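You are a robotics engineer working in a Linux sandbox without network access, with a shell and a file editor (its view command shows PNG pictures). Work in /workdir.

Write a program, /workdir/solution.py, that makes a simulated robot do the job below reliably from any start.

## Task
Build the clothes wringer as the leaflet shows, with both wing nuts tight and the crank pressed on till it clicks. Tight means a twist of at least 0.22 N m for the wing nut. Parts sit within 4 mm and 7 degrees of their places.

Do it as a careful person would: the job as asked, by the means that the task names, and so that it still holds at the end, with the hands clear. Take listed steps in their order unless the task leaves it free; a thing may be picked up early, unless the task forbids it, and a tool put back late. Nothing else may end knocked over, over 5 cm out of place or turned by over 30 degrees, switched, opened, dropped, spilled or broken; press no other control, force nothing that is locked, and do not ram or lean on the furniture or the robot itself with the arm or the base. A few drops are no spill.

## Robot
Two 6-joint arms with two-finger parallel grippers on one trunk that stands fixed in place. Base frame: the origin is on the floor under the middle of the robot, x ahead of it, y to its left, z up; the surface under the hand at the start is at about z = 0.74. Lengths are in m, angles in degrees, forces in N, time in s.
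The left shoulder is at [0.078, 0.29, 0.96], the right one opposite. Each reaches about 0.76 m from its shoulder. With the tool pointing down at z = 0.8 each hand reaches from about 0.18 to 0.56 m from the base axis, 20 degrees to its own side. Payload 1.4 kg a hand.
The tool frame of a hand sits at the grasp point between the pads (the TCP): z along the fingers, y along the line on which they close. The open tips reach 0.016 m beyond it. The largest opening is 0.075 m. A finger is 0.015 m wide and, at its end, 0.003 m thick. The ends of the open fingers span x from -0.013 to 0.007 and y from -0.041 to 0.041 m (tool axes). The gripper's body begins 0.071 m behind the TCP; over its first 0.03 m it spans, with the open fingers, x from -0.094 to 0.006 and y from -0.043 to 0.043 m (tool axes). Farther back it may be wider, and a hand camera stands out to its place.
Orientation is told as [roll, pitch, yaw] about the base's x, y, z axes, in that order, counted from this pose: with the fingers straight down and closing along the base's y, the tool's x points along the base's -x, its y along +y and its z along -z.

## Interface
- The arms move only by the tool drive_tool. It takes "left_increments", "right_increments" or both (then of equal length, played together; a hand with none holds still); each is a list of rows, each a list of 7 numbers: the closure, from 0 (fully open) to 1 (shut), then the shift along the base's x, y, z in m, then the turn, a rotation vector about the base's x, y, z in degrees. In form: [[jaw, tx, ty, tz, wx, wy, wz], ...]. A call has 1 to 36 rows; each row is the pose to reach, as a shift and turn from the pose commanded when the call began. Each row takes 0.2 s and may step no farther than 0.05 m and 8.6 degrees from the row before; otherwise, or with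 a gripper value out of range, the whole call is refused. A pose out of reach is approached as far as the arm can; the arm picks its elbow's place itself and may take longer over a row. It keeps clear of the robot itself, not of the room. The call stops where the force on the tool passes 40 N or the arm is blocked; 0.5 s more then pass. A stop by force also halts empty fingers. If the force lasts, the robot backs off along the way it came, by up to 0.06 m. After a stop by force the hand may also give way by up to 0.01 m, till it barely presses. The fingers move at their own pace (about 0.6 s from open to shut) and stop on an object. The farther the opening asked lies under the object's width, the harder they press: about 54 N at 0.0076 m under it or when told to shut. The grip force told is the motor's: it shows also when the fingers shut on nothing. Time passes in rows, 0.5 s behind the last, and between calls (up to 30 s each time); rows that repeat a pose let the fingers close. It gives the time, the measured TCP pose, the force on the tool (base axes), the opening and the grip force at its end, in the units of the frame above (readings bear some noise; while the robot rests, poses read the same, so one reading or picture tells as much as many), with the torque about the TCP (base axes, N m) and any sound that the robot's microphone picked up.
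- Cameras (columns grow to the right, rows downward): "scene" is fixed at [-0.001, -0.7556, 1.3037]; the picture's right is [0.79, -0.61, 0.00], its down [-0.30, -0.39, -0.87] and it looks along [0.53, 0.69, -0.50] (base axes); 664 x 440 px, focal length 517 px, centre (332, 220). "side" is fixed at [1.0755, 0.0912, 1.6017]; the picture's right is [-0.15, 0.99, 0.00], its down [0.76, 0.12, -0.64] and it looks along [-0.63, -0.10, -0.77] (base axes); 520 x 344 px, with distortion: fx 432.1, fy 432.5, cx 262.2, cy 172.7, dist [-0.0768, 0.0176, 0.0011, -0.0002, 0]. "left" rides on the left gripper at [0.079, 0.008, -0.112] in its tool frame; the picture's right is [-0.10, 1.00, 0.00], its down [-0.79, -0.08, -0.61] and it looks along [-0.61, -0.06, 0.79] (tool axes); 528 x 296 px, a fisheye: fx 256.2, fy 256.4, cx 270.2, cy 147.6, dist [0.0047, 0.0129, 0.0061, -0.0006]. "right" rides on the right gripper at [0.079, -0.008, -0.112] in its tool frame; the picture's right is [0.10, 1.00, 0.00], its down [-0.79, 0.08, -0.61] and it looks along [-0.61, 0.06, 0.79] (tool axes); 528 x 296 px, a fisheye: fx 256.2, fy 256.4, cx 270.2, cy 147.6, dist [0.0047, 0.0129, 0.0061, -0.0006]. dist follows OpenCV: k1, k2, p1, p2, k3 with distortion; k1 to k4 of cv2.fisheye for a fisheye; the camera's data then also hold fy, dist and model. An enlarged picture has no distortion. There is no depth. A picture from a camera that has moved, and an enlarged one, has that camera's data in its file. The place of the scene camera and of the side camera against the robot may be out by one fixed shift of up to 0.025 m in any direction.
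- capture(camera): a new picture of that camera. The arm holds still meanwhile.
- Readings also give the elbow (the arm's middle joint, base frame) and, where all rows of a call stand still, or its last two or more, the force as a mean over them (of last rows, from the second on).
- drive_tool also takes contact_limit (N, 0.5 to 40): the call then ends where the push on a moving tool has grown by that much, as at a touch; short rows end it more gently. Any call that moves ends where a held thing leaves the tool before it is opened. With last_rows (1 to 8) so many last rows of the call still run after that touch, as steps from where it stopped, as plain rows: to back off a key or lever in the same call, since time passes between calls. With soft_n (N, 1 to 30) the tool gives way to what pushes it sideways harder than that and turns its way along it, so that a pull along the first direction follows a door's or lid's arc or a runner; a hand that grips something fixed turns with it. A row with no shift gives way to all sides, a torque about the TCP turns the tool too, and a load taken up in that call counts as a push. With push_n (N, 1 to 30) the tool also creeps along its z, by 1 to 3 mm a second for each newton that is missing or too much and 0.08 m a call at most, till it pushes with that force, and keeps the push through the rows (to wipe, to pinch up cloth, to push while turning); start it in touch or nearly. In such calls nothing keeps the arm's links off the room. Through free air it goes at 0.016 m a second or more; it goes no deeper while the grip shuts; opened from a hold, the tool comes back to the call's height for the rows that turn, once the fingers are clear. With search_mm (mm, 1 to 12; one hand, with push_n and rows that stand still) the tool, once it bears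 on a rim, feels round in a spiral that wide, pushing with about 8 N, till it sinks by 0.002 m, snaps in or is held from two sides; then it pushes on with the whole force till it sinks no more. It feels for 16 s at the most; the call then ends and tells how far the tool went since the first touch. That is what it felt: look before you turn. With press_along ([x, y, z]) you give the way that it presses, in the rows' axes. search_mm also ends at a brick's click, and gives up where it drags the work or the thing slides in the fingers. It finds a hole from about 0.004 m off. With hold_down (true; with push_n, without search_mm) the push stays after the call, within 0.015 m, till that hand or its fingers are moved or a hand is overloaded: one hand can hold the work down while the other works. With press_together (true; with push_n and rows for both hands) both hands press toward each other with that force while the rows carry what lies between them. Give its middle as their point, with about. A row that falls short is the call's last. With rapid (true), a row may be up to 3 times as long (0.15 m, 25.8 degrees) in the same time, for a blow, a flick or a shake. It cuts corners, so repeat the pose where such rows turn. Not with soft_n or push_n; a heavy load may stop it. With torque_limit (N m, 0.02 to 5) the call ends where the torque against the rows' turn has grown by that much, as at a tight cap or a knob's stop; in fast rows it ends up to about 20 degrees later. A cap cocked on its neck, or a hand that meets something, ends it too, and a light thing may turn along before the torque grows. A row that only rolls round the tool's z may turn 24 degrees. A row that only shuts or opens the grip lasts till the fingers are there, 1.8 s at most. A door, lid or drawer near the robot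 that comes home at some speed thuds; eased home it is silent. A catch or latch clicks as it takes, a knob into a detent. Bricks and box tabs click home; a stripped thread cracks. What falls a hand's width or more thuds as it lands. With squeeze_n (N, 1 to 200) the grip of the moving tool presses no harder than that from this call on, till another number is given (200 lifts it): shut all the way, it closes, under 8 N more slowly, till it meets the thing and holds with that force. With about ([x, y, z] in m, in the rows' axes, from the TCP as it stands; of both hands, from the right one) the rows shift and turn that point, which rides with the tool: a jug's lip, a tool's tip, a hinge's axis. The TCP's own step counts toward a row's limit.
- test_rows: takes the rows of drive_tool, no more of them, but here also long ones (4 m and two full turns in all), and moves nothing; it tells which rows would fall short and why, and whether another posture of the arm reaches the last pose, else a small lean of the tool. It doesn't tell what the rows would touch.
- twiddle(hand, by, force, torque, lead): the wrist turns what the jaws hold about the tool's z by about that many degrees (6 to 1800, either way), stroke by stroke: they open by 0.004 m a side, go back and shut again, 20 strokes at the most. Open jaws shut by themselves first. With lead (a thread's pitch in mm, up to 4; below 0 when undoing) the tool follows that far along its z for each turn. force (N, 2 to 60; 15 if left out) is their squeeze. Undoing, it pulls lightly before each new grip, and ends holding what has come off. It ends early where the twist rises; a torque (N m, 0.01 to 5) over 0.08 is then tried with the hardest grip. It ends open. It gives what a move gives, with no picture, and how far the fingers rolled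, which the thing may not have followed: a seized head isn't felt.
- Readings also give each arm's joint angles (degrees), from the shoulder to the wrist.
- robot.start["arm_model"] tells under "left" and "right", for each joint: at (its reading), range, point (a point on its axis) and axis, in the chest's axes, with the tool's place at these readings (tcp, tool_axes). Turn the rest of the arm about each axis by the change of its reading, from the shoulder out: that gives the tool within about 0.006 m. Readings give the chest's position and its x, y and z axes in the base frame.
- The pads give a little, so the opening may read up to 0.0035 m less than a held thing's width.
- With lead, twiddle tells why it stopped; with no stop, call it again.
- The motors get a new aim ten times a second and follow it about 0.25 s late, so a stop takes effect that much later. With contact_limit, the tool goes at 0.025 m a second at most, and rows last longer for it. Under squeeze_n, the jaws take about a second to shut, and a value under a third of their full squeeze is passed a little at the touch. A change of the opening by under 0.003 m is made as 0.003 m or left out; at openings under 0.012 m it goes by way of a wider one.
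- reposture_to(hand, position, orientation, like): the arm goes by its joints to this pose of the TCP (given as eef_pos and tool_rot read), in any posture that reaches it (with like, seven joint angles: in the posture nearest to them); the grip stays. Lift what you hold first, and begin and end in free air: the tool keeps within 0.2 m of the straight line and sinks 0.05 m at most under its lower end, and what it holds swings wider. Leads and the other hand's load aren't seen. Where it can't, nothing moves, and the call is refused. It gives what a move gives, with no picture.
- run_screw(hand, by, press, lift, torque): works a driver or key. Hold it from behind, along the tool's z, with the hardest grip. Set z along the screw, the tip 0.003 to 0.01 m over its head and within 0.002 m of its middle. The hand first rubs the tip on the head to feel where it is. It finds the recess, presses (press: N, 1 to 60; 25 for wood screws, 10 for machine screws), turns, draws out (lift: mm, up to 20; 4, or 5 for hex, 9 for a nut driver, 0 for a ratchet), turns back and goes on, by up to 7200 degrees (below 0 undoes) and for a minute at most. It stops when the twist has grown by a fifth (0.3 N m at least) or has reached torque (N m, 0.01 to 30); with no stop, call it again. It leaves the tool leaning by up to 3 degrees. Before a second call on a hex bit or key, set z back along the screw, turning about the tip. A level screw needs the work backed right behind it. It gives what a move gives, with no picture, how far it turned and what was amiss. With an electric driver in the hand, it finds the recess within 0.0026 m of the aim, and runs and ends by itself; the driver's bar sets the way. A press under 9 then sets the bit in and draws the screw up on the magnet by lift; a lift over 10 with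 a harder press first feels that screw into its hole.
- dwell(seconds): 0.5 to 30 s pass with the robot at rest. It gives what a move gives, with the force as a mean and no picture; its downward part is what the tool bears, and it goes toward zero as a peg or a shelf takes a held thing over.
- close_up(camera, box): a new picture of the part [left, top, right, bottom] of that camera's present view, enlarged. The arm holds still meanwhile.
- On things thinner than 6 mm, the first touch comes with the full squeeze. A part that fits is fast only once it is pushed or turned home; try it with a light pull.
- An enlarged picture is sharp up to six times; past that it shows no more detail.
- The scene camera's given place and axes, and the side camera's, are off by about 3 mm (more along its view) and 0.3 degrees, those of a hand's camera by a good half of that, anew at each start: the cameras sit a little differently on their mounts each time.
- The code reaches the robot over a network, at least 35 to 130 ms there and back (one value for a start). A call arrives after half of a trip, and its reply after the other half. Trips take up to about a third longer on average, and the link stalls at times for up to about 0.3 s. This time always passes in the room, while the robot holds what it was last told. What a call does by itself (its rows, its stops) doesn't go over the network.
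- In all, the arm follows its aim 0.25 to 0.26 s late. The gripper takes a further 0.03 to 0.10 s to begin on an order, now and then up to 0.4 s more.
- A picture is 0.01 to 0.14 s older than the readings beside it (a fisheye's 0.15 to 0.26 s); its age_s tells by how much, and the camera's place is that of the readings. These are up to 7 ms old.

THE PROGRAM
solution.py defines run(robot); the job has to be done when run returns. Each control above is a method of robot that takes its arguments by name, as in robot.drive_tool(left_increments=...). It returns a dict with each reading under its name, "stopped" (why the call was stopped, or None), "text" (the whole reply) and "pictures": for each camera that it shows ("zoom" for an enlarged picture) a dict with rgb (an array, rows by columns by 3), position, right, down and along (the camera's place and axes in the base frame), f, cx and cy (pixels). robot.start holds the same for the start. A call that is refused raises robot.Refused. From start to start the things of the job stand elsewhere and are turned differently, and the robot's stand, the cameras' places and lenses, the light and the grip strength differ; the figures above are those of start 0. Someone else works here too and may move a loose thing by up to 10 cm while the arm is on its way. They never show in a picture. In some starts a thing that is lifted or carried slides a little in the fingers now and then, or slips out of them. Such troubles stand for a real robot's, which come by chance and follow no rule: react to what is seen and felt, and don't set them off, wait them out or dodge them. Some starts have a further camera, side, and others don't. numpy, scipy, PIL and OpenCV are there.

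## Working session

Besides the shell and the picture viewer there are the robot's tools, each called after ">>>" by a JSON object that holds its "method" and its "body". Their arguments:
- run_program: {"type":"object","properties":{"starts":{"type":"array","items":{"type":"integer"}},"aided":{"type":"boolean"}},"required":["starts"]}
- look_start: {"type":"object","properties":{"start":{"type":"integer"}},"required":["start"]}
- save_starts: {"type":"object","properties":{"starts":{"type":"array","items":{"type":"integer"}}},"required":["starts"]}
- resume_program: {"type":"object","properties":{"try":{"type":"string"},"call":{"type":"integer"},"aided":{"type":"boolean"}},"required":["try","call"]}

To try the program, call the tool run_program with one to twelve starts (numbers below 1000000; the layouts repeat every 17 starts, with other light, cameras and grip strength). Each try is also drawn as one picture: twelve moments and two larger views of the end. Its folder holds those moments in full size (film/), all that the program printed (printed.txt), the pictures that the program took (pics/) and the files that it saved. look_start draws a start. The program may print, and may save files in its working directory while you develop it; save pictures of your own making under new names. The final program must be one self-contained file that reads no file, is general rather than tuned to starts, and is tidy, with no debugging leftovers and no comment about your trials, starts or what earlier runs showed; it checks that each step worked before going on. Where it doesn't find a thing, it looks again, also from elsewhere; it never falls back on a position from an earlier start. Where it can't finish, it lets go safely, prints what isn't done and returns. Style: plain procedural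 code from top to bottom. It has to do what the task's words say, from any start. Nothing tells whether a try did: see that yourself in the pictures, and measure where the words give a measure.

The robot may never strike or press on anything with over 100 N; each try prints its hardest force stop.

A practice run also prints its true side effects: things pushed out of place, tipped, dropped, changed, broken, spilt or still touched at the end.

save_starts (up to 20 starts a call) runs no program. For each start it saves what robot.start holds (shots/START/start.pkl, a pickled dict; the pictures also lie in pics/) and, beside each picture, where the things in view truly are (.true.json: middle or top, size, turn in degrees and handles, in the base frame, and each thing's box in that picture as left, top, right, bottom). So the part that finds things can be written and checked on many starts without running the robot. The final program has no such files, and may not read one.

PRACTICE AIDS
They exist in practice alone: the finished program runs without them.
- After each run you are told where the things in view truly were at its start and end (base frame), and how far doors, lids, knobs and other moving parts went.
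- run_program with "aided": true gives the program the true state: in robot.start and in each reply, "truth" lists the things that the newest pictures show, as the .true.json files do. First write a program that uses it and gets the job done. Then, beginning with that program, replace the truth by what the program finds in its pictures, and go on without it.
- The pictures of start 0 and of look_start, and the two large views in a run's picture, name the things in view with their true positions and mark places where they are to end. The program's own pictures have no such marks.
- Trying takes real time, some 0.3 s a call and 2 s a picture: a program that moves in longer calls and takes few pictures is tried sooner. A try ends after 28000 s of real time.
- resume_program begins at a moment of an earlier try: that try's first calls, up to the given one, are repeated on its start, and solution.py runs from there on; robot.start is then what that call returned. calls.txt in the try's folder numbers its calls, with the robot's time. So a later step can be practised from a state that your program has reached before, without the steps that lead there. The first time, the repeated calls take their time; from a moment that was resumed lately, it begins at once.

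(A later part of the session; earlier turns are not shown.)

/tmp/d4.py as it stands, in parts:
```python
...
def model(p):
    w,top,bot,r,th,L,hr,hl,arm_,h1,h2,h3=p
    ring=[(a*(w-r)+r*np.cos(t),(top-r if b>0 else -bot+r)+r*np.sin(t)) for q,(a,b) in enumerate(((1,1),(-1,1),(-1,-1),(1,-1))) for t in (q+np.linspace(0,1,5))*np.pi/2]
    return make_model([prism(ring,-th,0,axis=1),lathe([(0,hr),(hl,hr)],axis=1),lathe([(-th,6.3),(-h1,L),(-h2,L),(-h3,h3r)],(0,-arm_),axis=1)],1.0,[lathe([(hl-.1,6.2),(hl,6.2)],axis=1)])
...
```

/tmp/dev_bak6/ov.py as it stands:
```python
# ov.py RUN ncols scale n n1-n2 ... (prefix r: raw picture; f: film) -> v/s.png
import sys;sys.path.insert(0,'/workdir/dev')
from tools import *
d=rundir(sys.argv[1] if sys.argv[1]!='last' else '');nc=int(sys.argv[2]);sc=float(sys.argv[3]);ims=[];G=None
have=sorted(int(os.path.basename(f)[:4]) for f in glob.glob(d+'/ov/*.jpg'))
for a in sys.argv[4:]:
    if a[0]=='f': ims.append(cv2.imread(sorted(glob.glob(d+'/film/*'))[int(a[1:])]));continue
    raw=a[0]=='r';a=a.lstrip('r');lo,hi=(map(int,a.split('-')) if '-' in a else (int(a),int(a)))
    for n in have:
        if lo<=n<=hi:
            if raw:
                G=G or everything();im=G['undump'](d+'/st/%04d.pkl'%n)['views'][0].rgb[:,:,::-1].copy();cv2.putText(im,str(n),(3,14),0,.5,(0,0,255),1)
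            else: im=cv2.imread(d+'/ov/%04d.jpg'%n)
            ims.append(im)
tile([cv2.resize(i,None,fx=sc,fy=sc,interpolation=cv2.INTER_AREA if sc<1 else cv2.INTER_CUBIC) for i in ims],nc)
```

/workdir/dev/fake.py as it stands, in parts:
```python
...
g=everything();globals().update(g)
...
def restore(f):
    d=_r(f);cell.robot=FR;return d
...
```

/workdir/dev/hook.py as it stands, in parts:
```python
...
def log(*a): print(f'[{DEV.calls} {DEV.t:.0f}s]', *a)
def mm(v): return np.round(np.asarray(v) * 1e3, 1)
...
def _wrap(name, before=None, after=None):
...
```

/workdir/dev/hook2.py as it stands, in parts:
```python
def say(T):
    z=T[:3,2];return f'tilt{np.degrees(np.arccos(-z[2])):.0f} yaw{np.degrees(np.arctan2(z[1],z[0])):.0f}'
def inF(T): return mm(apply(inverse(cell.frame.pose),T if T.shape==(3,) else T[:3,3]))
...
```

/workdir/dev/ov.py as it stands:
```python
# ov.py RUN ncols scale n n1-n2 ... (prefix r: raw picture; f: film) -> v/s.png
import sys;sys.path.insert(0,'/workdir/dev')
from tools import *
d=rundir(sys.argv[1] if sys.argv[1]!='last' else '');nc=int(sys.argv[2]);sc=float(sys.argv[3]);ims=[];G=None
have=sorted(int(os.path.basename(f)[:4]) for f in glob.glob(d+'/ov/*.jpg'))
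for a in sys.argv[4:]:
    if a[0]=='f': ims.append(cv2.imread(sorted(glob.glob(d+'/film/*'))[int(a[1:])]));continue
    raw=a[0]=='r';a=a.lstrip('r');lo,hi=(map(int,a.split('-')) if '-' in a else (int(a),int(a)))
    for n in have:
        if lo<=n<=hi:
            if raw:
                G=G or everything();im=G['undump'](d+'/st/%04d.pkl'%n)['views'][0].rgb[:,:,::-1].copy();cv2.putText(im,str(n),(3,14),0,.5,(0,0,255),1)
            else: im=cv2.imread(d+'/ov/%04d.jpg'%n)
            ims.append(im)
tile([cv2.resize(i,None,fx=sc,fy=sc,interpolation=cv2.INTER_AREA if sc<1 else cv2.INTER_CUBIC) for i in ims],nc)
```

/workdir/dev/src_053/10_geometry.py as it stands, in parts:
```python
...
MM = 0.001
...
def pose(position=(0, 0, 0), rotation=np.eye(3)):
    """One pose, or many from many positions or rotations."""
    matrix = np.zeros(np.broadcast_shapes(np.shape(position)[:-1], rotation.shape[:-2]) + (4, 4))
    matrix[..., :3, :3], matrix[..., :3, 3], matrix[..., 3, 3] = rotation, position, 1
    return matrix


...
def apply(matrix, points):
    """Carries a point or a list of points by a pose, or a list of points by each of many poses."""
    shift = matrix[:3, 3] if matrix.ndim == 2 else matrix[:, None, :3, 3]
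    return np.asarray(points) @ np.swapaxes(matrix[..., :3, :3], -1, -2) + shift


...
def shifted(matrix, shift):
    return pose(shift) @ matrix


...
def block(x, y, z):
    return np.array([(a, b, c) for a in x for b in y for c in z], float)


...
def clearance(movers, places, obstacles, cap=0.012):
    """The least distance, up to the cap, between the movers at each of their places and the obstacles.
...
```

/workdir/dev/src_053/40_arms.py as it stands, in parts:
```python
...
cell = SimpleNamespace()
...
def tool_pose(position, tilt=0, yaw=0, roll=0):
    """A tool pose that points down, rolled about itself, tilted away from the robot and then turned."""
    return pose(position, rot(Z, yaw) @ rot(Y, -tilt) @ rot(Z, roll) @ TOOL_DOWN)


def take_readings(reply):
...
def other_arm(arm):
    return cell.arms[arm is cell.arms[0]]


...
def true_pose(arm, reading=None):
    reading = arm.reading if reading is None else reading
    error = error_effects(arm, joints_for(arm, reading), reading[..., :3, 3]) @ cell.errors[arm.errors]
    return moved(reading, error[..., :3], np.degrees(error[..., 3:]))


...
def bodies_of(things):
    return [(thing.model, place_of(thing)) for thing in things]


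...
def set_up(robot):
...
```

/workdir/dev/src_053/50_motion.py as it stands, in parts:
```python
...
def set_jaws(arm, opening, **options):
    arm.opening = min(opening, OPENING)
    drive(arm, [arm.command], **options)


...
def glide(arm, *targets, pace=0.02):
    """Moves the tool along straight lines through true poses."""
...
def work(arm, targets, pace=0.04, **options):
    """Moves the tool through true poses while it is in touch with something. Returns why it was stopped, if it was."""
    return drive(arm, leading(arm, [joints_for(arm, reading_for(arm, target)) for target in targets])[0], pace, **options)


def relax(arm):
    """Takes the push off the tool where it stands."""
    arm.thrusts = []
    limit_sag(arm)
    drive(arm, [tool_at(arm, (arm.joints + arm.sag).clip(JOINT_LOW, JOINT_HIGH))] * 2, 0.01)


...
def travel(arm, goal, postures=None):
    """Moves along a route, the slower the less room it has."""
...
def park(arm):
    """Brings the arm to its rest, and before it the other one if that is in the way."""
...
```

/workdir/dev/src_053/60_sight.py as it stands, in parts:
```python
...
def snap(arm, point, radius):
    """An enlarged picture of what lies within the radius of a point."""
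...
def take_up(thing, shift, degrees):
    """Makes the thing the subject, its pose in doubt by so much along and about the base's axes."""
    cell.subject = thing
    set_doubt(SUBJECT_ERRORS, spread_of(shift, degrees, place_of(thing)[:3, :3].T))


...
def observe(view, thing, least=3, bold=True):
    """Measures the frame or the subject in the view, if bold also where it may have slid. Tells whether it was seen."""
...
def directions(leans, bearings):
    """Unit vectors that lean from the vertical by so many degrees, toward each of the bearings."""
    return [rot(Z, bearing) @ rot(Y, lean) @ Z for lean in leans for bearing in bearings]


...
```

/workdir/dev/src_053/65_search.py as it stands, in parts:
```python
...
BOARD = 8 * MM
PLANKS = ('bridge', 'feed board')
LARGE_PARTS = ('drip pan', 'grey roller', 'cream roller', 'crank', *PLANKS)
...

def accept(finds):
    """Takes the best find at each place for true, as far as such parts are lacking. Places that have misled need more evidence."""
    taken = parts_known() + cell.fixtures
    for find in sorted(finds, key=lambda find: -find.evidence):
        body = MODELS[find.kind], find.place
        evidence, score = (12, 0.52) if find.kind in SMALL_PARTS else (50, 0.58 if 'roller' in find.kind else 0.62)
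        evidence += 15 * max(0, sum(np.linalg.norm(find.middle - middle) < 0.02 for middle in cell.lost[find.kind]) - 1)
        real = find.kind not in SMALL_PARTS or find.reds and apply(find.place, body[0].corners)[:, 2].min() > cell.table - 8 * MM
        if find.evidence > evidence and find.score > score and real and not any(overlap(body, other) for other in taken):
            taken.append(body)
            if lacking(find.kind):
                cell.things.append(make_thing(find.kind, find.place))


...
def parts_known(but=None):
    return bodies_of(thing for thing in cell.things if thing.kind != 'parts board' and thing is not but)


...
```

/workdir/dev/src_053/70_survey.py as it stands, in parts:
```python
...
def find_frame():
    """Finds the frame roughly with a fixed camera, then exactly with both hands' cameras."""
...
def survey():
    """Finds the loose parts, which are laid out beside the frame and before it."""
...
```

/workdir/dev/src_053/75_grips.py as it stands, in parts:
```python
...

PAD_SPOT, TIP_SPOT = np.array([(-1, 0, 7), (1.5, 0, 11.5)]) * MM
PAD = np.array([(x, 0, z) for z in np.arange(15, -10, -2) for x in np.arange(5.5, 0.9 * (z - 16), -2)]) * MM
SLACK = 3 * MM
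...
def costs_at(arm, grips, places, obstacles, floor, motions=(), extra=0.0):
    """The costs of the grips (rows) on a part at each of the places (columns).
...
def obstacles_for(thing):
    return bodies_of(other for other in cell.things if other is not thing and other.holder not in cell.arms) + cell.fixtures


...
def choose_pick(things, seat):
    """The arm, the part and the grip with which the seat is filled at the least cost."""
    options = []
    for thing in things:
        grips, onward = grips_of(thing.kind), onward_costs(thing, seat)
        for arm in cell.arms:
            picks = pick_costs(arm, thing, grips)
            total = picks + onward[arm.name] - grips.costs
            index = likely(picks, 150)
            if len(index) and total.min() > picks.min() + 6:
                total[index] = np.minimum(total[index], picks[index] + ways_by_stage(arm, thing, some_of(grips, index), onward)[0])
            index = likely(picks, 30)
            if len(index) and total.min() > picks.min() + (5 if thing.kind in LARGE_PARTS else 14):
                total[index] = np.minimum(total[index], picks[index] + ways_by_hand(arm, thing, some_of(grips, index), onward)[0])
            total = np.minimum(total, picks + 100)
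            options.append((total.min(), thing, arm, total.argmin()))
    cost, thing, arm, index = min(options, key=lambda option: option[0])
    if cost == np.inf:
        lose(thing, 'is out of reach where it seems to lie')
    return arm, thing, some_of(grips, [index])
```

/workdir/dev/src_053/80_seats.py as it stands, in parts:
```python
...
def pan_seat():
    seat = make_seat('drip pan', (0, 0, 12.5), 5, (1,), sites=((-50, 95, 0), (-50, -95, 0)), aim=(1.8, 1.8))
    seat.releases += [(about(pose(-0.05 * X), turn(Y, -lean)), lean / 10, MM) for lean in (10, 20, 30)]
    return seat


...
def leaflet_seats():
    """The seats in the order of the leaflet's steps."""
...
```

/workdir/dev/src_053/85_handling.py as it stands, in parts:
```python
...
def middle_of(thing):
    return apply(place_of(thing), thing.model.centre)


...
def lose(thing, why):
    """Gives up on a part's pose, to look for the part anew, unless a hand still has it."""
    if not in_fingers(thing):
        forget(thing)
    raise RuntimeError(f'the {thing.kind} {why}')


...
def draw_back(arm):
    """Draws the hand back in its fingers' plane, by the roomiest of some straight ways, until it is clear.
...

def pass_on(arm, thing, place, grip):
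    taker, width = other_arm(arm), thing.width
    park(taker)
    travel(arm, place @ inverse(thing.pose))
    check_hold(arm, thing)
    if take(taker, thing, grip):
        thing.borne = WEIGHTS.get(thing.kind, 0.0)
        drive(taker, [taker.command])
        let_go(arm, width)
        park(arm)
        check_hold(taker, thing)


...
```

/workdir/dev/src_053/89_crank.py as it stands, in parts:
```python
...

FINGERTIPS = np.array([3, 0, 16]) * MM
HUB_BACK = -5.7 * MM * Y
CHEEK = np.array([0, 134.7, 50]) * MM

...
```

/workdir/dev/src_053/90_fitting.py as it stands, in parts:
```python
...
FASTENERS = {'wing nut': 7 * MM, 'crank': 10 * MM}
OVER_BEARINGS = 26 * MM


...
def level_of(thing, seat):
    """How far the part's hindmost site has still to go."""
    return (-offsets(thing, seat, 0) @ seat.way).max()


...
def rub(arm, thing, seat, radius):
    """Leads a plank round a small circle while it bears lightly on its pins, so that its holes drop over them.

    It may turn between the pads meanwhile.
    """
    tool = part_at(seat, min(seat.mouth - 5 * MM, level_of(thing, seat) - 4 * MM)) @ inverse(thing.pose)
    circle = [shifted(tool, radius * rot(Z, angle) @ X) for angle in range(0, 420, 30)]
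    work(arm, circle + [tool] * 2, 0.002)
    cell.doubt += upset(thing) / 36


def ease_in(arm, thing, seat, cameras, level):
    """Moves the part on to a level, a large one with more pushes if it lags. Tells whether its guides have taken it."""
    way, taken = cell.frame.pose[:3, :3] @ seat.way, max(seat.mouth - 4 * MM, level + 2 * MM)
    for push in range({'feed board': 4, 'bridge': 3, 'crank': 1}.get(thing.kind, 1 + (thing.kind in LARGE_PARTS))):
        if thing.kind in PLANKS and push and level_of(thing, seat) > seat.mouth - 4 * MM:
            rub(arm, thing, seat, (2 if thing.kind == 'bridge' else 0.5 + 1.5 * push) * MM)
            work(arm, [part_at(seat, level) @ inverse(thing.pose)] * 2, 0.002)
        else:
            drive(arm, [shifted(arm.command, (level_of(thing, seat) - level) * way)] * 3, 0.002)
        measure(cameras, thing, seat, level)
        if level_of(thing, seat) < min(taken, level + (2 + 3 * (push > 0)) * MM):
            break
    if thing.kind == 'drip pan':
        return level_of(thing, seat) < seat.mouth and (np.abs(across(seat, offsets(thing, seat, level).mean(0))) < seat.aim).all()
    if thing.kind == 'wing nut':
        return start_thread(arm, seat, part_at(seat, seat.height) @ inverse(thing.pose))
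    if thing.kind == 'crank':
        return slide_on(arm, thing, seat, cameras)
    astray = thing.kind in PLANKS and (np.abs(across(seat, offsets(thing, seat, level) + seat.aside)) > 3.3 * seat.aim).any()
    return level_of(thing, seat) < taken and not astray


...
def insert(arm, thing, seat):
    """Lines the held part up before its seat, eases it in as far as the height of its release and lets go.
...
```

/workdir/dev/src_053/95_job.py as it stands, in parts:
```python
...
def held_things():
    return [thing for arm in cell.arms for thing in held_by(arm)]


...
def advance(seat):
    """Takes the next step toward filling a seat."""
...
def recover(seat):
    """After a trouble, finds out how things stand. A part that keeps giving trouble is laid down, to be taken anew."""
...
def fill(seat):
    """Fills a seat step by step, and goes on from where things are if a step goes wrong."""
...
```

```bash
cd /workdir && grep -A12 -m1 "TAKE . wing" runs/052_start80/out.txt | cut -c1-130; grep -A8 -m1 "TAKE . wing" runs/049_start63/out.txt | cut -c1-130; ls runs/052_start80/ov | wc -l; n=$(grep -m1 "TAKE . wing" runs/052_start80/out.txt | sed -E 's/^\[([0-9]+).*/\1/'); python3 dev/ov.py 052_start80 3 0.66 $n-$((n+14))
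```

```text
[464 792s] TAKE r wing nut [-222.  -151.6   17.1] w11 tilt1 yaw144 [ 2.7 10.4  5.5]
[468 799s]  fit r wing nut 0.75 n134 x6 e43 [ 1.6 -0.4  0.1] [ 1.5  7.4 -0.2]
[470 802s]  fit r wing nut 0.74 n135 x2 e43 [-1.  -0.2  0.2] [ 0.2  0.5 -0.1]
[472 804s]  fit r wing nut 0.75 n134 x2 e43 [ 0.3  0.9 -0.5] [0.  0.1 0. ]
[473 806s]  took 10.3  [-0.2 -0.4  0. ] [ 0.   0.  -0.2]
[475 808s]  fit r wing nut 0.75 n81 x1 e27 [ 0.9 -0.1  0. ] [-0.2 -1.5 -0.1]
[475 808s] SETDOWN [-125.6  296.8   13.3] tilt60 yaw70
[478 821s]  fit r wing nut 0.75 n84 x0 e28 [ 0.2 -0.8  0.4] [-0.4  0.1 -0.3]
[483 838s] TAKE l wing nut [-125.6  296.8   18.4] w4 tilt40 yaw-30 [-12.5   0.   20.1]
[486 843s]  fit l wing nut 0.69 n132 x1 e36 [-3.3  1.8  0.3] [ 0.1 -0.   0.6]
[488 845s]  fit l wing nut 0.66 n130 x0 e31 [-0.3  0.3 -0.2] [-0.2 -0.2  0. ]
[490 848s]  fit l wing nut 0.64 n126 x0 e27 [-0.2  0.2 -0.1] [-0.3 -0.2  0. ]
[491 850s]  took 2.7  [ 0.7 -0.  -0.4] [ 0.  -0.2  0. ]
[526 939s] TAKE r wing nut [-222.1 -153.1   17.8] w36 tilt24 yaw100 [ 0.   3.4 14.4]
[531 949s]  fit r wing nut 0.73 n106 x1 e33 [ 1.1  0.5 -0.7] [-1.5  2.1 -0.1]
[533 952s]  fit r wing nut 0.72 n125 x2 e36 [ 0.7  0.1 -0.1] [0.4 1.6 0.7]
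[535 955s]  fit r wing nut 0.69 n137 x2 e37 [-0.1 -0.1  0.1] [ 1.   3.  -0.1]
[537 958s]  took 34.7  [ 0.   0.7 -1.2] [0.3 0.  0. ]
[539 960s]  fit r wing nut 0.69 n102 x0 e27 [ 0.   0.  -0.9] [ 0.3  0.7 -0.1]
[539 960s] INSERT r wing nut [-20.7 126.  198. ] h4 tilt70 yaw68
[542 969s]  fit r wing nut 0.74 n110 x0 e35 [0.4 1.1 0.2] [ 0.5 -0.2 -0.6]
[543 969s]  fit r frame 0.55 n56 x6 e5 [-0.2  2.2 -3.3] [ 0.1  0.1 -0.5]
412
```

View /workdir/v/s.png

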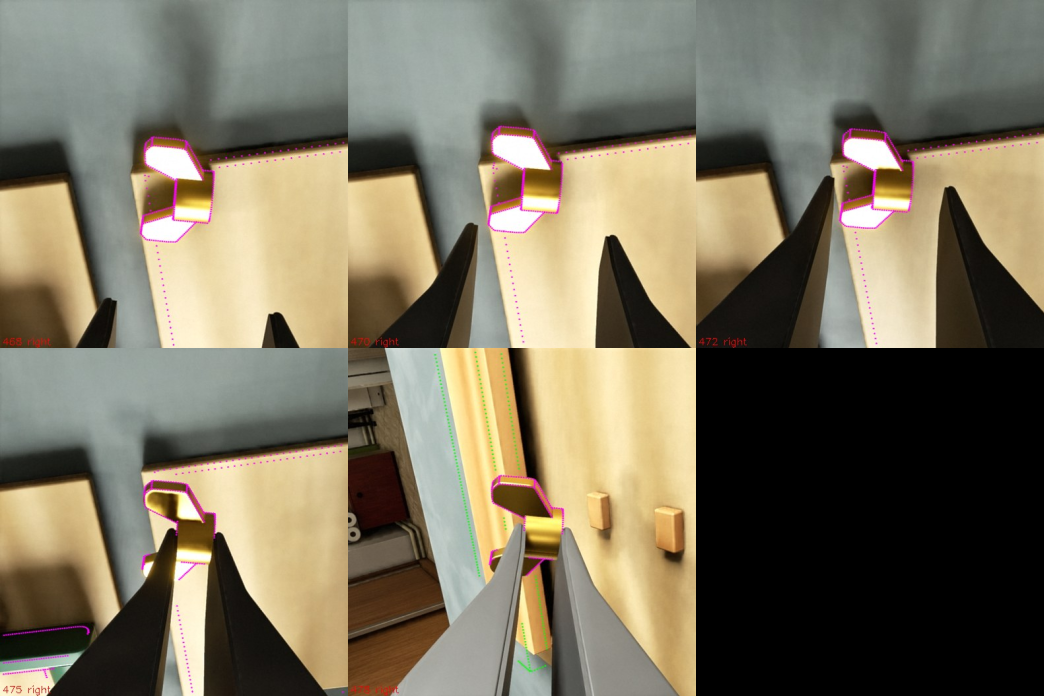

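```bash
cd /workdir && cat src/10_geometry.py | sed -n 1,203p
```

```text
"""Builds the clothes wringer of the leaflet with both arms.

Every part has a solid model. The models are fitted to the edges in the cameras' pictures, which gives the
poses of the parts and, from the frame, the true poses of the hands. Grips are chosen by reach and clearance.
Lengths are in m (the models' drawings in mm), angles in degrees, poses are 4 x 4 matrices in the base frame.
"""
from functools import cache
from types import SimpleNamespace

import cv2
import numpy as np
from scipy.ndimage import minimum_filter1d
from scipy.spatial import ConvexHull
from scipy.spatial.transform import Rotation

MM = 0.001
X, Y, Z = np.eye(3)


# ---------------------------------------------------------------- poses

def pose(position=(0, 0, 0), rotation=np.eye(3)):
    """One pose, or many from many positions or rotations."""
    matrix = np.zeros(np.broadcast_shapes(np.shape(position)[:-1], rotation.shape[:-2]) + (4, 4))
    matrix[..., :3, :3], matrix[..., :3, 3], matrix[..., 3, 3] = rotation, position, 1
    return matrix


def rot(axis, degrees=1.0):
    return Rotation.from_rotvec(np.radians(degrees)[..., None] * np.asarray(axis, float)).as_matrix()


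def turn(axis, degrees=1.0):
    return pose(rotation=rot(axis, degrees))


def inverse(matrix):
    return np.linalg.inv(matrix)


def apply(matrix, points):
    """Carries a point or a list of points by a pose, or a list of points by each of many poses."""
    shift = matrix[:3, 3] if matrix.ndim == 2 else matrix[:, None, :3, 3]
    return np.asarray(points) @ np.swapaxes(matrix[..., :3, :3], -1, -2) + shift


def unit(vectors):
    return vectors / (np.linalg.norm(vectors, axis=-1, keepdims=True) + 1e-12)


def shifted(matrix, shift):
    return pose(shift) @ matrix


def difference(target, start):
    """The shift and the rotation vector (degrees) that lead from start to target, in base axes."""
    spin = Rotation.from_matrix(target[:3, :3] @ start[:3, :3].T).as_rotvec(degrees=True)
    return target[:3, 3] - start[:3, 3], spin


def moved(start, shift, spin):
    return pose(start[..., :3, 3] + shift, rot(spin) @ start[..., :3, :3])


def about(place, motion):
    """A motion given in the axes of a pose, as a motion in the base frame."""
    return place @ motion @ inverse(place)


def gap(first, second):
    shift, spin = difference(first, second)
    return np.linalg.norm(shift), np.linalg.norm(spin)


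def blend(start, target, share):
    shift, spin = difference(target, start)
    return moved(start, share * shift, share * spin)


# ---------------------------------------------------------------- solid models

def prism(outline, low, high, axis=2):
    """Corners of a convex outline drawn out along an axis."""
    return np.array([np.insert(np.array(point, float), axis, end) for point in outline for end in (low, high)])


def block(x, y, z):
    return np.array([(a, b, c) for a in x for b in y for c in z], float)


def lathe(profile, centre=(0, 0), axis=2, sides=20):
    """Corners of a convex turned shape; the profile lists (place along the axis, radius)."""
    angles = np.arange(sides) * 2 * np.pi / sides
    return np.array([np.insert(centre + radius * np.array([np.cos(a), np.sin(a)]), axis, place)
                     for place, radius in profile for a in angles])


def depth_in(planes, points):
    """How far points lie outside a convex solid (negative inside)."""
    return (points @ planes[:, :3].T + planes[:, 3]).max(axis=-1)


def make_model(shapes, spacing=1.5, marks=(), above=-np.inf):
    """A union of convex shapes with points sampled on their edges above a height. Marks add edges but no matter."""
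    hulls = [ConvexHull(shape * MM) for shape in list(shapes) + list(marks)]
    solids = [np.unique(np.round(np.vstack([hull.equations, np.c_[np.eye(3), -hull.max_bound], np.c_[-np.eye(3), hull.min_bound]]), 6), axis=0)
              for hull in hulls[:len(shapes)]]
    rows = []
    for index, hull in enumerate(hulls):
        samples = []
        for face, neighbours in enumerate(hull.neighbors):
            for corner, other in enumerate(neighbours):
                first, second = hull.equations[face, :3], hull.equations[other, :3]
                if other < face or first @ second > 0.9995:
                    continue
                a, b = hull.points[np.delete(hull.simplices[face], corner)]
                length = np.linalg.norm(b - a)
                count = max(1, round(length / (spacing * MM)))
                for share in (np.arange(count) + 0.5) / count:
                    samples.append([*(a + share * (b - a)), *(b - a) / length, *first, *second, length / count])
        samples = np.array(samples)
        points, first, second = samples[:, :3], samples[:, 6:9], samples[:, 9:12]
        sharp = (first * second).sum(1) < 0.85
        covered = np.zeros((3, len(points)), bool)
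        for probe, way in enumerate((first + second, first - second, second - first)):
            for planes in solids[:index] + solids[index + 1:] if index < len(solids) else ():
                covered[probe] |= depth_in(planes, points + 0.3 * MM * unit(way)) < 0
        keep = np.where(sharp, covered.sum(0) % 2 == 0, ~covered[0])
        rows.append(np.column_stack([samples, sharp, (points[:, 2] > above * MM) | (index >= len(solids))])[keep])
    rows = np.vstack(rows)
    corners = [hull.points[hull.vertices] for hull in hulls[:len(shapes)]]
    middles = np.array([(c.min(0) + c.max(0)) / 2 for c in corners])
    everything = np.vstack(corners)
    outline = np.vstack([everything, rows[:, :3]])
    outline = outline[np.unique(np.round(outline / (2 * spacing * MM)), axis=0, return_index=True)[1]]
    rows = rows[rows[:, 14] > 0]
    return SimpleNamespace(
        points=rows[:, :3], tangents=rows[:, 3:6], first=rows[:, 6:9], second=rows[:, 9:12],
        lengths=rows[:, 12], sharp=rows[:, 13] > 0, solids=solids, middles=middles, outline=outline, pieces=corners, holes=(),
        corners=everything[ConvexHull(everything).vertices], boxes=np.array([(c.min(0), c.max(0)) for c in corners]),
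        radii=np.array([np.linalg.norm(c - m, axis=1).max() for c, m in zip(corners, middles)]),
        centre=(everything.min(0) + everything.max(0)) / 2, size=np.linalg.norm(np.ptp(everything, axis=0)) / 2)


def hidden(model, eye, points, margin=-0.15 * MM):
    """Which of the points the model, grown by the margin, hides from the eye, all in the model's frame."""
    result = np.zeros(len(points), bool)
    rays = eye - points
    lengths = (rays * rays).sum(1)
    for planes, middle, radius in zip(model.solids, model.middles, model.radii + margin):
        share = np.clip(((middle - points) * rays).sum(1) / lengths, 0, 1)
        near = np.flatnonzero(~result & (((points + share[:, None] * rays - middle) ** 2).sum(1) < radius ** 2))
        if len(near):
            height = points[near] @ planes[:, :3].T + planes[:, 3] - margin
            slope = rays[near] @ planes[:, :3].T + 1e-12
            crossing = -height / slope
            result[near] = np.where(slope < 0, crossing, 0).max(1).clip(0) < np.where(slope > 0, crossing, 1).min(1)
    return result


def screened(bodies, eye, points, margin=-0.15 * MM):
    """Which of the points any of the bodies, a list of (model, pose), hides from the eye."""
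    result = np.zeros(len(points), bool)
    for model, place in bodies:
        back = inverse(place)
        result[~result] = hidden(model, apply(back, eye), apply(back, points[~result]), margin)
    return result


def distances(model, points, cap):
    """How far points lie from the model, up to the cap, all in the model's frame."""
    flat = points.reshape(-1, 3)
    result = np.full(len(flat), cap)
    near = np.arange(len(flat))
    for axis, (low, high) in enumerate(zip(model.boxes[:, 0].min(0), model.boxes[:, 1].max(0))):
        near = near[np.abs(flat[near, axis] - (low + high) / 2) < (high - low) / 2 + cap]
    columns = flat[near].T.copy()
    for planes, (low, high) in zip(model.solids, model.boxes) if len(near) else ():
        inside = near[((columns > low[:, None] - cap) & (columns < high[:, None] + cap)).all(0)]
        if len(inside):
            result[inside] = np.minimum(result[inside], depth_in(planes, flat[inside]))
    return result.reshape(points.shape[:-1])


def clearance(movers, places, obstacles, cap=0.012):
    """The least distance, up to the cap, between the movers at each of their places and the obstacles.

    Movers and obstacles are lists of (model, pose); the movers' poses are relative to the places.
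    """
    result = np.full(len(places), cap)
    for model, offset in movers:
        poses = places @ offset
        centres = apply(poses, model.centre[None])[:, 0]
        for other, place in obstacles:
            local = apply(inverse(place), centres)[:, None]
            apart = np.maximum(other.boxes[:, 0] - local, local - other.boxes[:, 1]).clip(0)
            near = np.flatnonzero((np.linalg.norm(apart, axis=2).min(1) < model.size + cap) & (result > -2 * MM))
            for some in np.array_split(near, len(near) // 300 + 1) if len(near) else ():
                relative = inverse(place) @ poses[some]
                ours = distances(other, apply(relative, model.outline), cap).min(1)
                theirs = distances(model, apply(inverse(relative), other.outline), cap).min(1)
                result[some] = np.minimum.reduce([result[some], ours, theirs])
    return result
```

```bash
cd /workdir && for f in dev/x7.py dev/x8.py dev/x9.py; do echo "# $f"; head -30 $f; done; cat dev/fake.py | head -70
```

```text
# dev/x7.py
def experiment(robot):
    restore('/workdir/runs/038_start2/st/ck0035.pkl');cell.robot=robot;take_readings(robot.start)
    for a in cell.arms: a.command=a.sent=a.reading
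    L,R=cell.arms
    rng=np.random.default_rng(0);data=[]
    def row(T,arm): return [0,*np.concatenate(difference(T,arm.sent)).tolist()]
    def sample(arm,lo,hi):
        while True:
            T=tool_pose(rng.uniform(lo,hi),rng.uniform(0,95),-arm.side*rng.uniform(-30,100),rng.uniform(-120,120))
            if leeway(joints_for(arm,T))>8: return T
    def bodies(arm,T):
        links=link_poses(arm,joints_for(arm,T));return [(m,T@o) for m,o in gripper(.075)]+[(WRIST,links[4]),(FOREARM,links[3])]
    t=time.time()
    while len(data)<500 and time.time()-t<420:
        stand=len(data)%3==2
        if stand:
            A=rest_pose(L);B=sample(R,(.12,-.45,.78),(.45,.1,.95));way=unit(np.array([1,0,rng.uniform(0,1.5)]))
            c=clearance(bodies(R,B),np.eye(4)[None],[(STAND,np.eye(4))],.05)[0]
            if not -.05<c<-.02: continue
        else:
            A=sample(L,(.35,-.1,.85),(.6,.2,1.05));B=sample(R,A[:3,3]-(.2,.2,.05),A[:3,3]+(.05,.05,.2));way=unit(rng.normal(size=3)*.6+(0,-1,.3))
            c=clearance(bodies(R,B),np.eye(4)[None],bodies(L,A),.05)[0]
            if not -.03<c<0: continue
        path=shifted(B,np.outer(np.linspace(.15,0,31),way))
        if leeway(joints_for(R,path)).min()<5: continue
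        Ls=[L.sent,blend(L.sent,A,.5),A,A,A]+[A]*31;Rs=[rest_pose(R)]*3+[blend(rest_pose(R),path[0],.5),path[0]]+list(path)
        try: r=robot.test_rows(left_increments=[row(T,L) for T in Ls],right_increments=[row(T,R) for T in Rs])['text']
        except robot.Refused as e: r='REFUSED '+str(e)
        data.append((stand,A,np.array(Rs),r))
    pickle.dump(data,open('data.pkl','wb'));log(len(data))
# dev/x8.py
def experiment(robot):
    take_readings(robot.start); DEV.calls = 168
    l, r = cell.arms
    log(inF(true_pose(l)), mm(l.width), l.force)
    for y in (0.126, -0.126): snap(r, in_frame(0, y, 0.09), 0.06)
# dev/x9.py
def experiment(robot):
    set_up(robot); cell.seats = leaflet_seats()
    _wrap('find_small_parts', lambda views, *a, **k: dump(dict(cell=vars(cell), views=views), f'st/small{DEV.calls:04d}.pkl'))
    find_frame(); survey()
# fake.py CKFILE [first last] : kinematic dry run of the planner from a checkpoint
import sys;sys.path.insert(0,'/workdir/dev')
from tools import *
g=everything();globals().update(g)
def f_drive(arm,commands,pace=.04,**o):
    motor=arm.joints;n=0
    for a,b in zip([arm.command]+list(commands),commands):
        l,an=gap(a,b);n+=int(max(l/pace,an/min(7.5,400*pace)))+1
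    for j in joints_for(arm,np.array(commands))-arm.sag: motor=motor.clip(j-LAG,j+LAG)
    follow_play(arm,commands);arm.command=commands[-1]
    if leeway(motor)<-1: log('  !! leeway',motor)
    arm.joints=motor;arm.reading=tool_at(arm,motor);arm.width=arm.opening if arm.opening>0 else FK.width
    DEV.calls+=1;DEV.t+=.2*n+.7
FK=SimpleNamespace(width=0)
g['drive']=f_drive
def f_snap(arm,*a): DEV.calls+=1;DEV.t+=.5;return SimpleNamespace(arm=arm)
g['find_spin']=g['find_side']=lambda *a:None;g['snap']=f_snap;g['observe']=lambda *a,**k:True;g['checkpoint']=lambda t:log('==',t,f'cpu {time.process_time():.0f}')
g['more_hooks']()
_t=g['take']
def f_take(arm,thing,grip,*a,**k): FK.width=grip.widths[0];return _t(arm,thing,grip,*a,**k)
g['take']=f_take
FR=SimpleNamespace(Refused=ZeroDivisionError)
def f_tighten(seat): seat.done=True
g['tighten']=lambda s:None;g['sits']=lambda *a:True;g['slide_on']=lambda *a:True;g['push']=lambda *a:setattr(cell,'sounds','snap'*(a[0].side<0)) or True;g['regain_frame']=lambda:None;g['start_thread']=lambda *a:True
_r=restore
def restore(f):
    d=_r(f);cell.robot=FR;return d
if __name__=='__main__':
    f=sys.argv[1];f=f if '/' in f else f'/workdir/ck/{f}.pkl'
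    restore(f);cell.seats=leaflet_seats()
    a,b=(map(int,sys.argv[2:4]) if len(sys.argv)>3 else (0,17))
    for k,seat in enumerate(cell.seats[:b]):
        if k<a:
            th=[t for t in held_by(None) if t.kind==seat.kind][0];th.holder,th.pose,seat.part=cell.frame,seat.place,th;seat.done=True
        else:
            try: g['fill'](seat)
            except Exception: traceback.print_exc(limit=-3,file=sys.stdout);dump(dict(cell=vars(cell)),'/tmp/fail.pkl');break
```

```bash
cd /workdir && python3 - <<'E'
import sys; sys.path.insert(0,'/workdir/dev'); from sub import *
sub('75',("""    if cost == np.inf:
        lose(thing, 'is out of reach where it seems to lie')
""","""    if cost == np.inf:
        if thing.model.size < 0.1 and times_lost(thing.kind, middle_of(thing)):
            nudge(thing)
        lose(thing, 'is out of reach where it seems to lie')
"""),("""PAD_SPOT, TIP_SPOT = np.array([(-1, 0, 7), (1.5, 0, 11.5)]) * MM
""","""PAD_SPOT, TIP_SPOT, FINGERTIPS = np.array([(-1, 0, 7), (1.5, 0, 11.5), (3, 0, 16)]) * MM
"""))
sub('89',("""FINGERTIPS = np.array([3, 0, 16]) * MM
HUB_BACK = -5.7 * MM * Y
""","""HUB_BACK = np.array([0, -5.7, -2]) * MM
"""))
sub('65',("""        evidence += 15 * max(0, sum(np.linalg.norm(find.middle - middle) < 0.02 for middle in cell.lost[find.kind]) - 1)
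""","""        evidence += 15 * max(0, times_lost(find.kind, find.middle) - 1)
"""),("""def accept(finds):
""","""def times_lost(kind, point):
    return sum(np.linalg.norm(point - middle) < 0.02 for middle in cell.lost[kind])


def accept(finds):
"""))
sub('85',("""def pass_on(arm, thing, place, grip):
""",'''def nudge(thing):
    """Sweeps a part that no hand can grip a little way toward open ground, with the shut fingertips."""
    def tips(way):
        """Where they begin and end, just above the boards."""
        level = max(apply(thing.pose, thing.model.corners)[:, 2].min(), cell.table + BOARD) + 3 * MM
        return pose(np.r_[middle_of(thing)[:2], level] + np.outer((-thing.model.size - 8 * MM, 0.015), way))

    leans = np.array([tool_pose(0 * Z, tilt, yaw, roll) for tilt, yaw, roll in block((0, 15, 30), range(-90, 91, 45), range(0, 360, 30))])
    holds = SimpleNamespace(poses=leans @ pose(-FINGERTIPS), widths=np.zeros(len(leans)))
    obstacles, options = obstacles_for(thing), []
    above_boards = middle_of(thing)[2] > cell.table + BOARD + 2 * MM
    barriers = parts_known(but=thing) + cell.fixtures if above_boards else obstacles
    for way in directions((90,), range(0, 360, 30)):
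        room = clearance(bodies_of([thing]), pose(np.outer((0.015, 0.03), way)), barriers, 0.05).min()
        remoteness = abs(middle_of(thing)[0] + 0.03 * way[0] - 0.38)
        for arm in cell.arms if room > 0 else ():
            costs = sum(costs_at(arm, holds, place[None], bodies, cell.table + BOARD)[:, 0]
                        for place, bodies in zip(tips(way), (obstacles + bodies_of([thing]), obstacles)))
            options.append((costs.min() + 0.05 / room + 100 * remoteness, arm, way, holds.poses[costs.argmin()]))
    cost, arm, way, hold = min(options, key=lambda option: option[0], default=(np.inf, None, None, None))
    if cost < np.inf:
        park(other_arm(arm))
        set_jaws(arm, 0)
        travel(arm, shifted(tips(way)[0] @ hold, 0.04 * Z))
        take_up(thing, 4 * MM, 3)
        observe(snap(arm, middle_of(thing), 0.05), thing)
        start, end = tips(way) @ hold
        arm.tried.append(start)
        glide(arm, start, pace=0.007)
        work(arm, [end] * 2, 0.004)
        thing.pose = shifted(thing.pose, 0.03 * way)
        relax(arm)
        draw_back(arm)


def pass_on(arm, thing, place, grip):
'''))
sub('80',("sites=((-50, 95, 0), (-50, -95, 0)), aim=(1.8, 1.8))","sites=((-50, 95, 0), (-50, -95, 0), (50, 0, 0)), aim=(1.8, 1.8))"))
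sub('90',('''    """Leads a plank round a small circle while it bears lightly on its pins, so that its holes drop over them.

    It may turn between the pads meanwhile.
''','''    """Leads a part round a small circle while it bears lightly, so that it drops over its pins or between its ribs.

    It may turn between the pads meanwhile.
'''),("""    for push in range({'feed board': 4, 'bridge': 3, 'crank': 1}.get(thing.kind, 1 + (thing.kind in LARGE_PARTS))):
        if thing.kind in PLANKS and push and level_of(thing, seat) > seat.mouth - 4 * MM:
            rub(arm, thing, seat, (2 if thing.kind == 'bridge' else 0.5 + 1.5 * push) * MM)
""","""    for push in range(PUSHES.get(thing.kind, 1)):
        if push and 'roller' not in thing.kind and level_of(thing, seat) > seat.mouth - 4 * MM:
            rub(arm, thing, seat, (0.5 + 1.5 * push if thing.kind == 'feed board' else 2) * MM)
"""),("""OVER_BEARINGS = 26 * MM
""","""PUSHES = {'grey roller': 2, 'cream roller': 2, 'drip pan': 3, 'bridge': 3, 'feed board': 4}
OVER_BEARINGS = 26 * MM
"""))
E
cat > dev/x10.py <<'E'
def experiment(robot):
    set_up(robot); cell.seats = leaflet_seats()
    find_frame(); survey(); fill(cell.seats[0])
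    for a in cell.arms: park(a)
E
cat > dev/x11.py <<'E'
def experiment(robot):
    take_readings(robot.start)
    _wrap('nudge', lambda t: log('NUDGE', inF(middle_of(t))), lambda r, t: log(' nudged', inF(middle_of(t))))
    seat = cell.seats[13]
    for _ in range(10):
        try:
            if held_things(): break
            advance(seat)
        except cell.mishaps as trouble:
            print(f'{seat.kind}: {trouble}'); seat.troubles += 1; recover(seat)
E
cat > /tmp/a.py <<'E'
import sys; sys.path.insert(0,'/workdir/dev')
sys.argv=['x']; exec(open('/workdir/dev/fake.py').read().split("if __name__")[0])
restore('/workdir/runs/053_start97/st/ck0674.pkl')
t=[t for t in cell.things if t.holder is None and t.kind=='wing nut'][0]
_w=g['work']
def w(arm,T,*a,**k): log('work',arm.name,say(T[-1]),np.round(T[-1][:3,0],1),mm(apply(true_pose(arm),FINGERTIPS)),mm(apply(T[-1],FINGERTIPS))); return _w(arm,T,*a,**k)
g['work']=w
t0=time.time(); print(mm(middle_of(t))); g['nudge'](t); print(mm(middle_of(t)),time.time()-t0)
E
python3 /tmp/a.py
```

```text
[ 270.8 -194.7  752.8]
[5 11s] work right tilt0 yaw0 [-0.3 -1.   0. ] [ 240.8 -194.8  752.1] [ 285.8 -194.7  752. ]
[ 300.8 -194.7  752.8] 1.5792717933654785
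```

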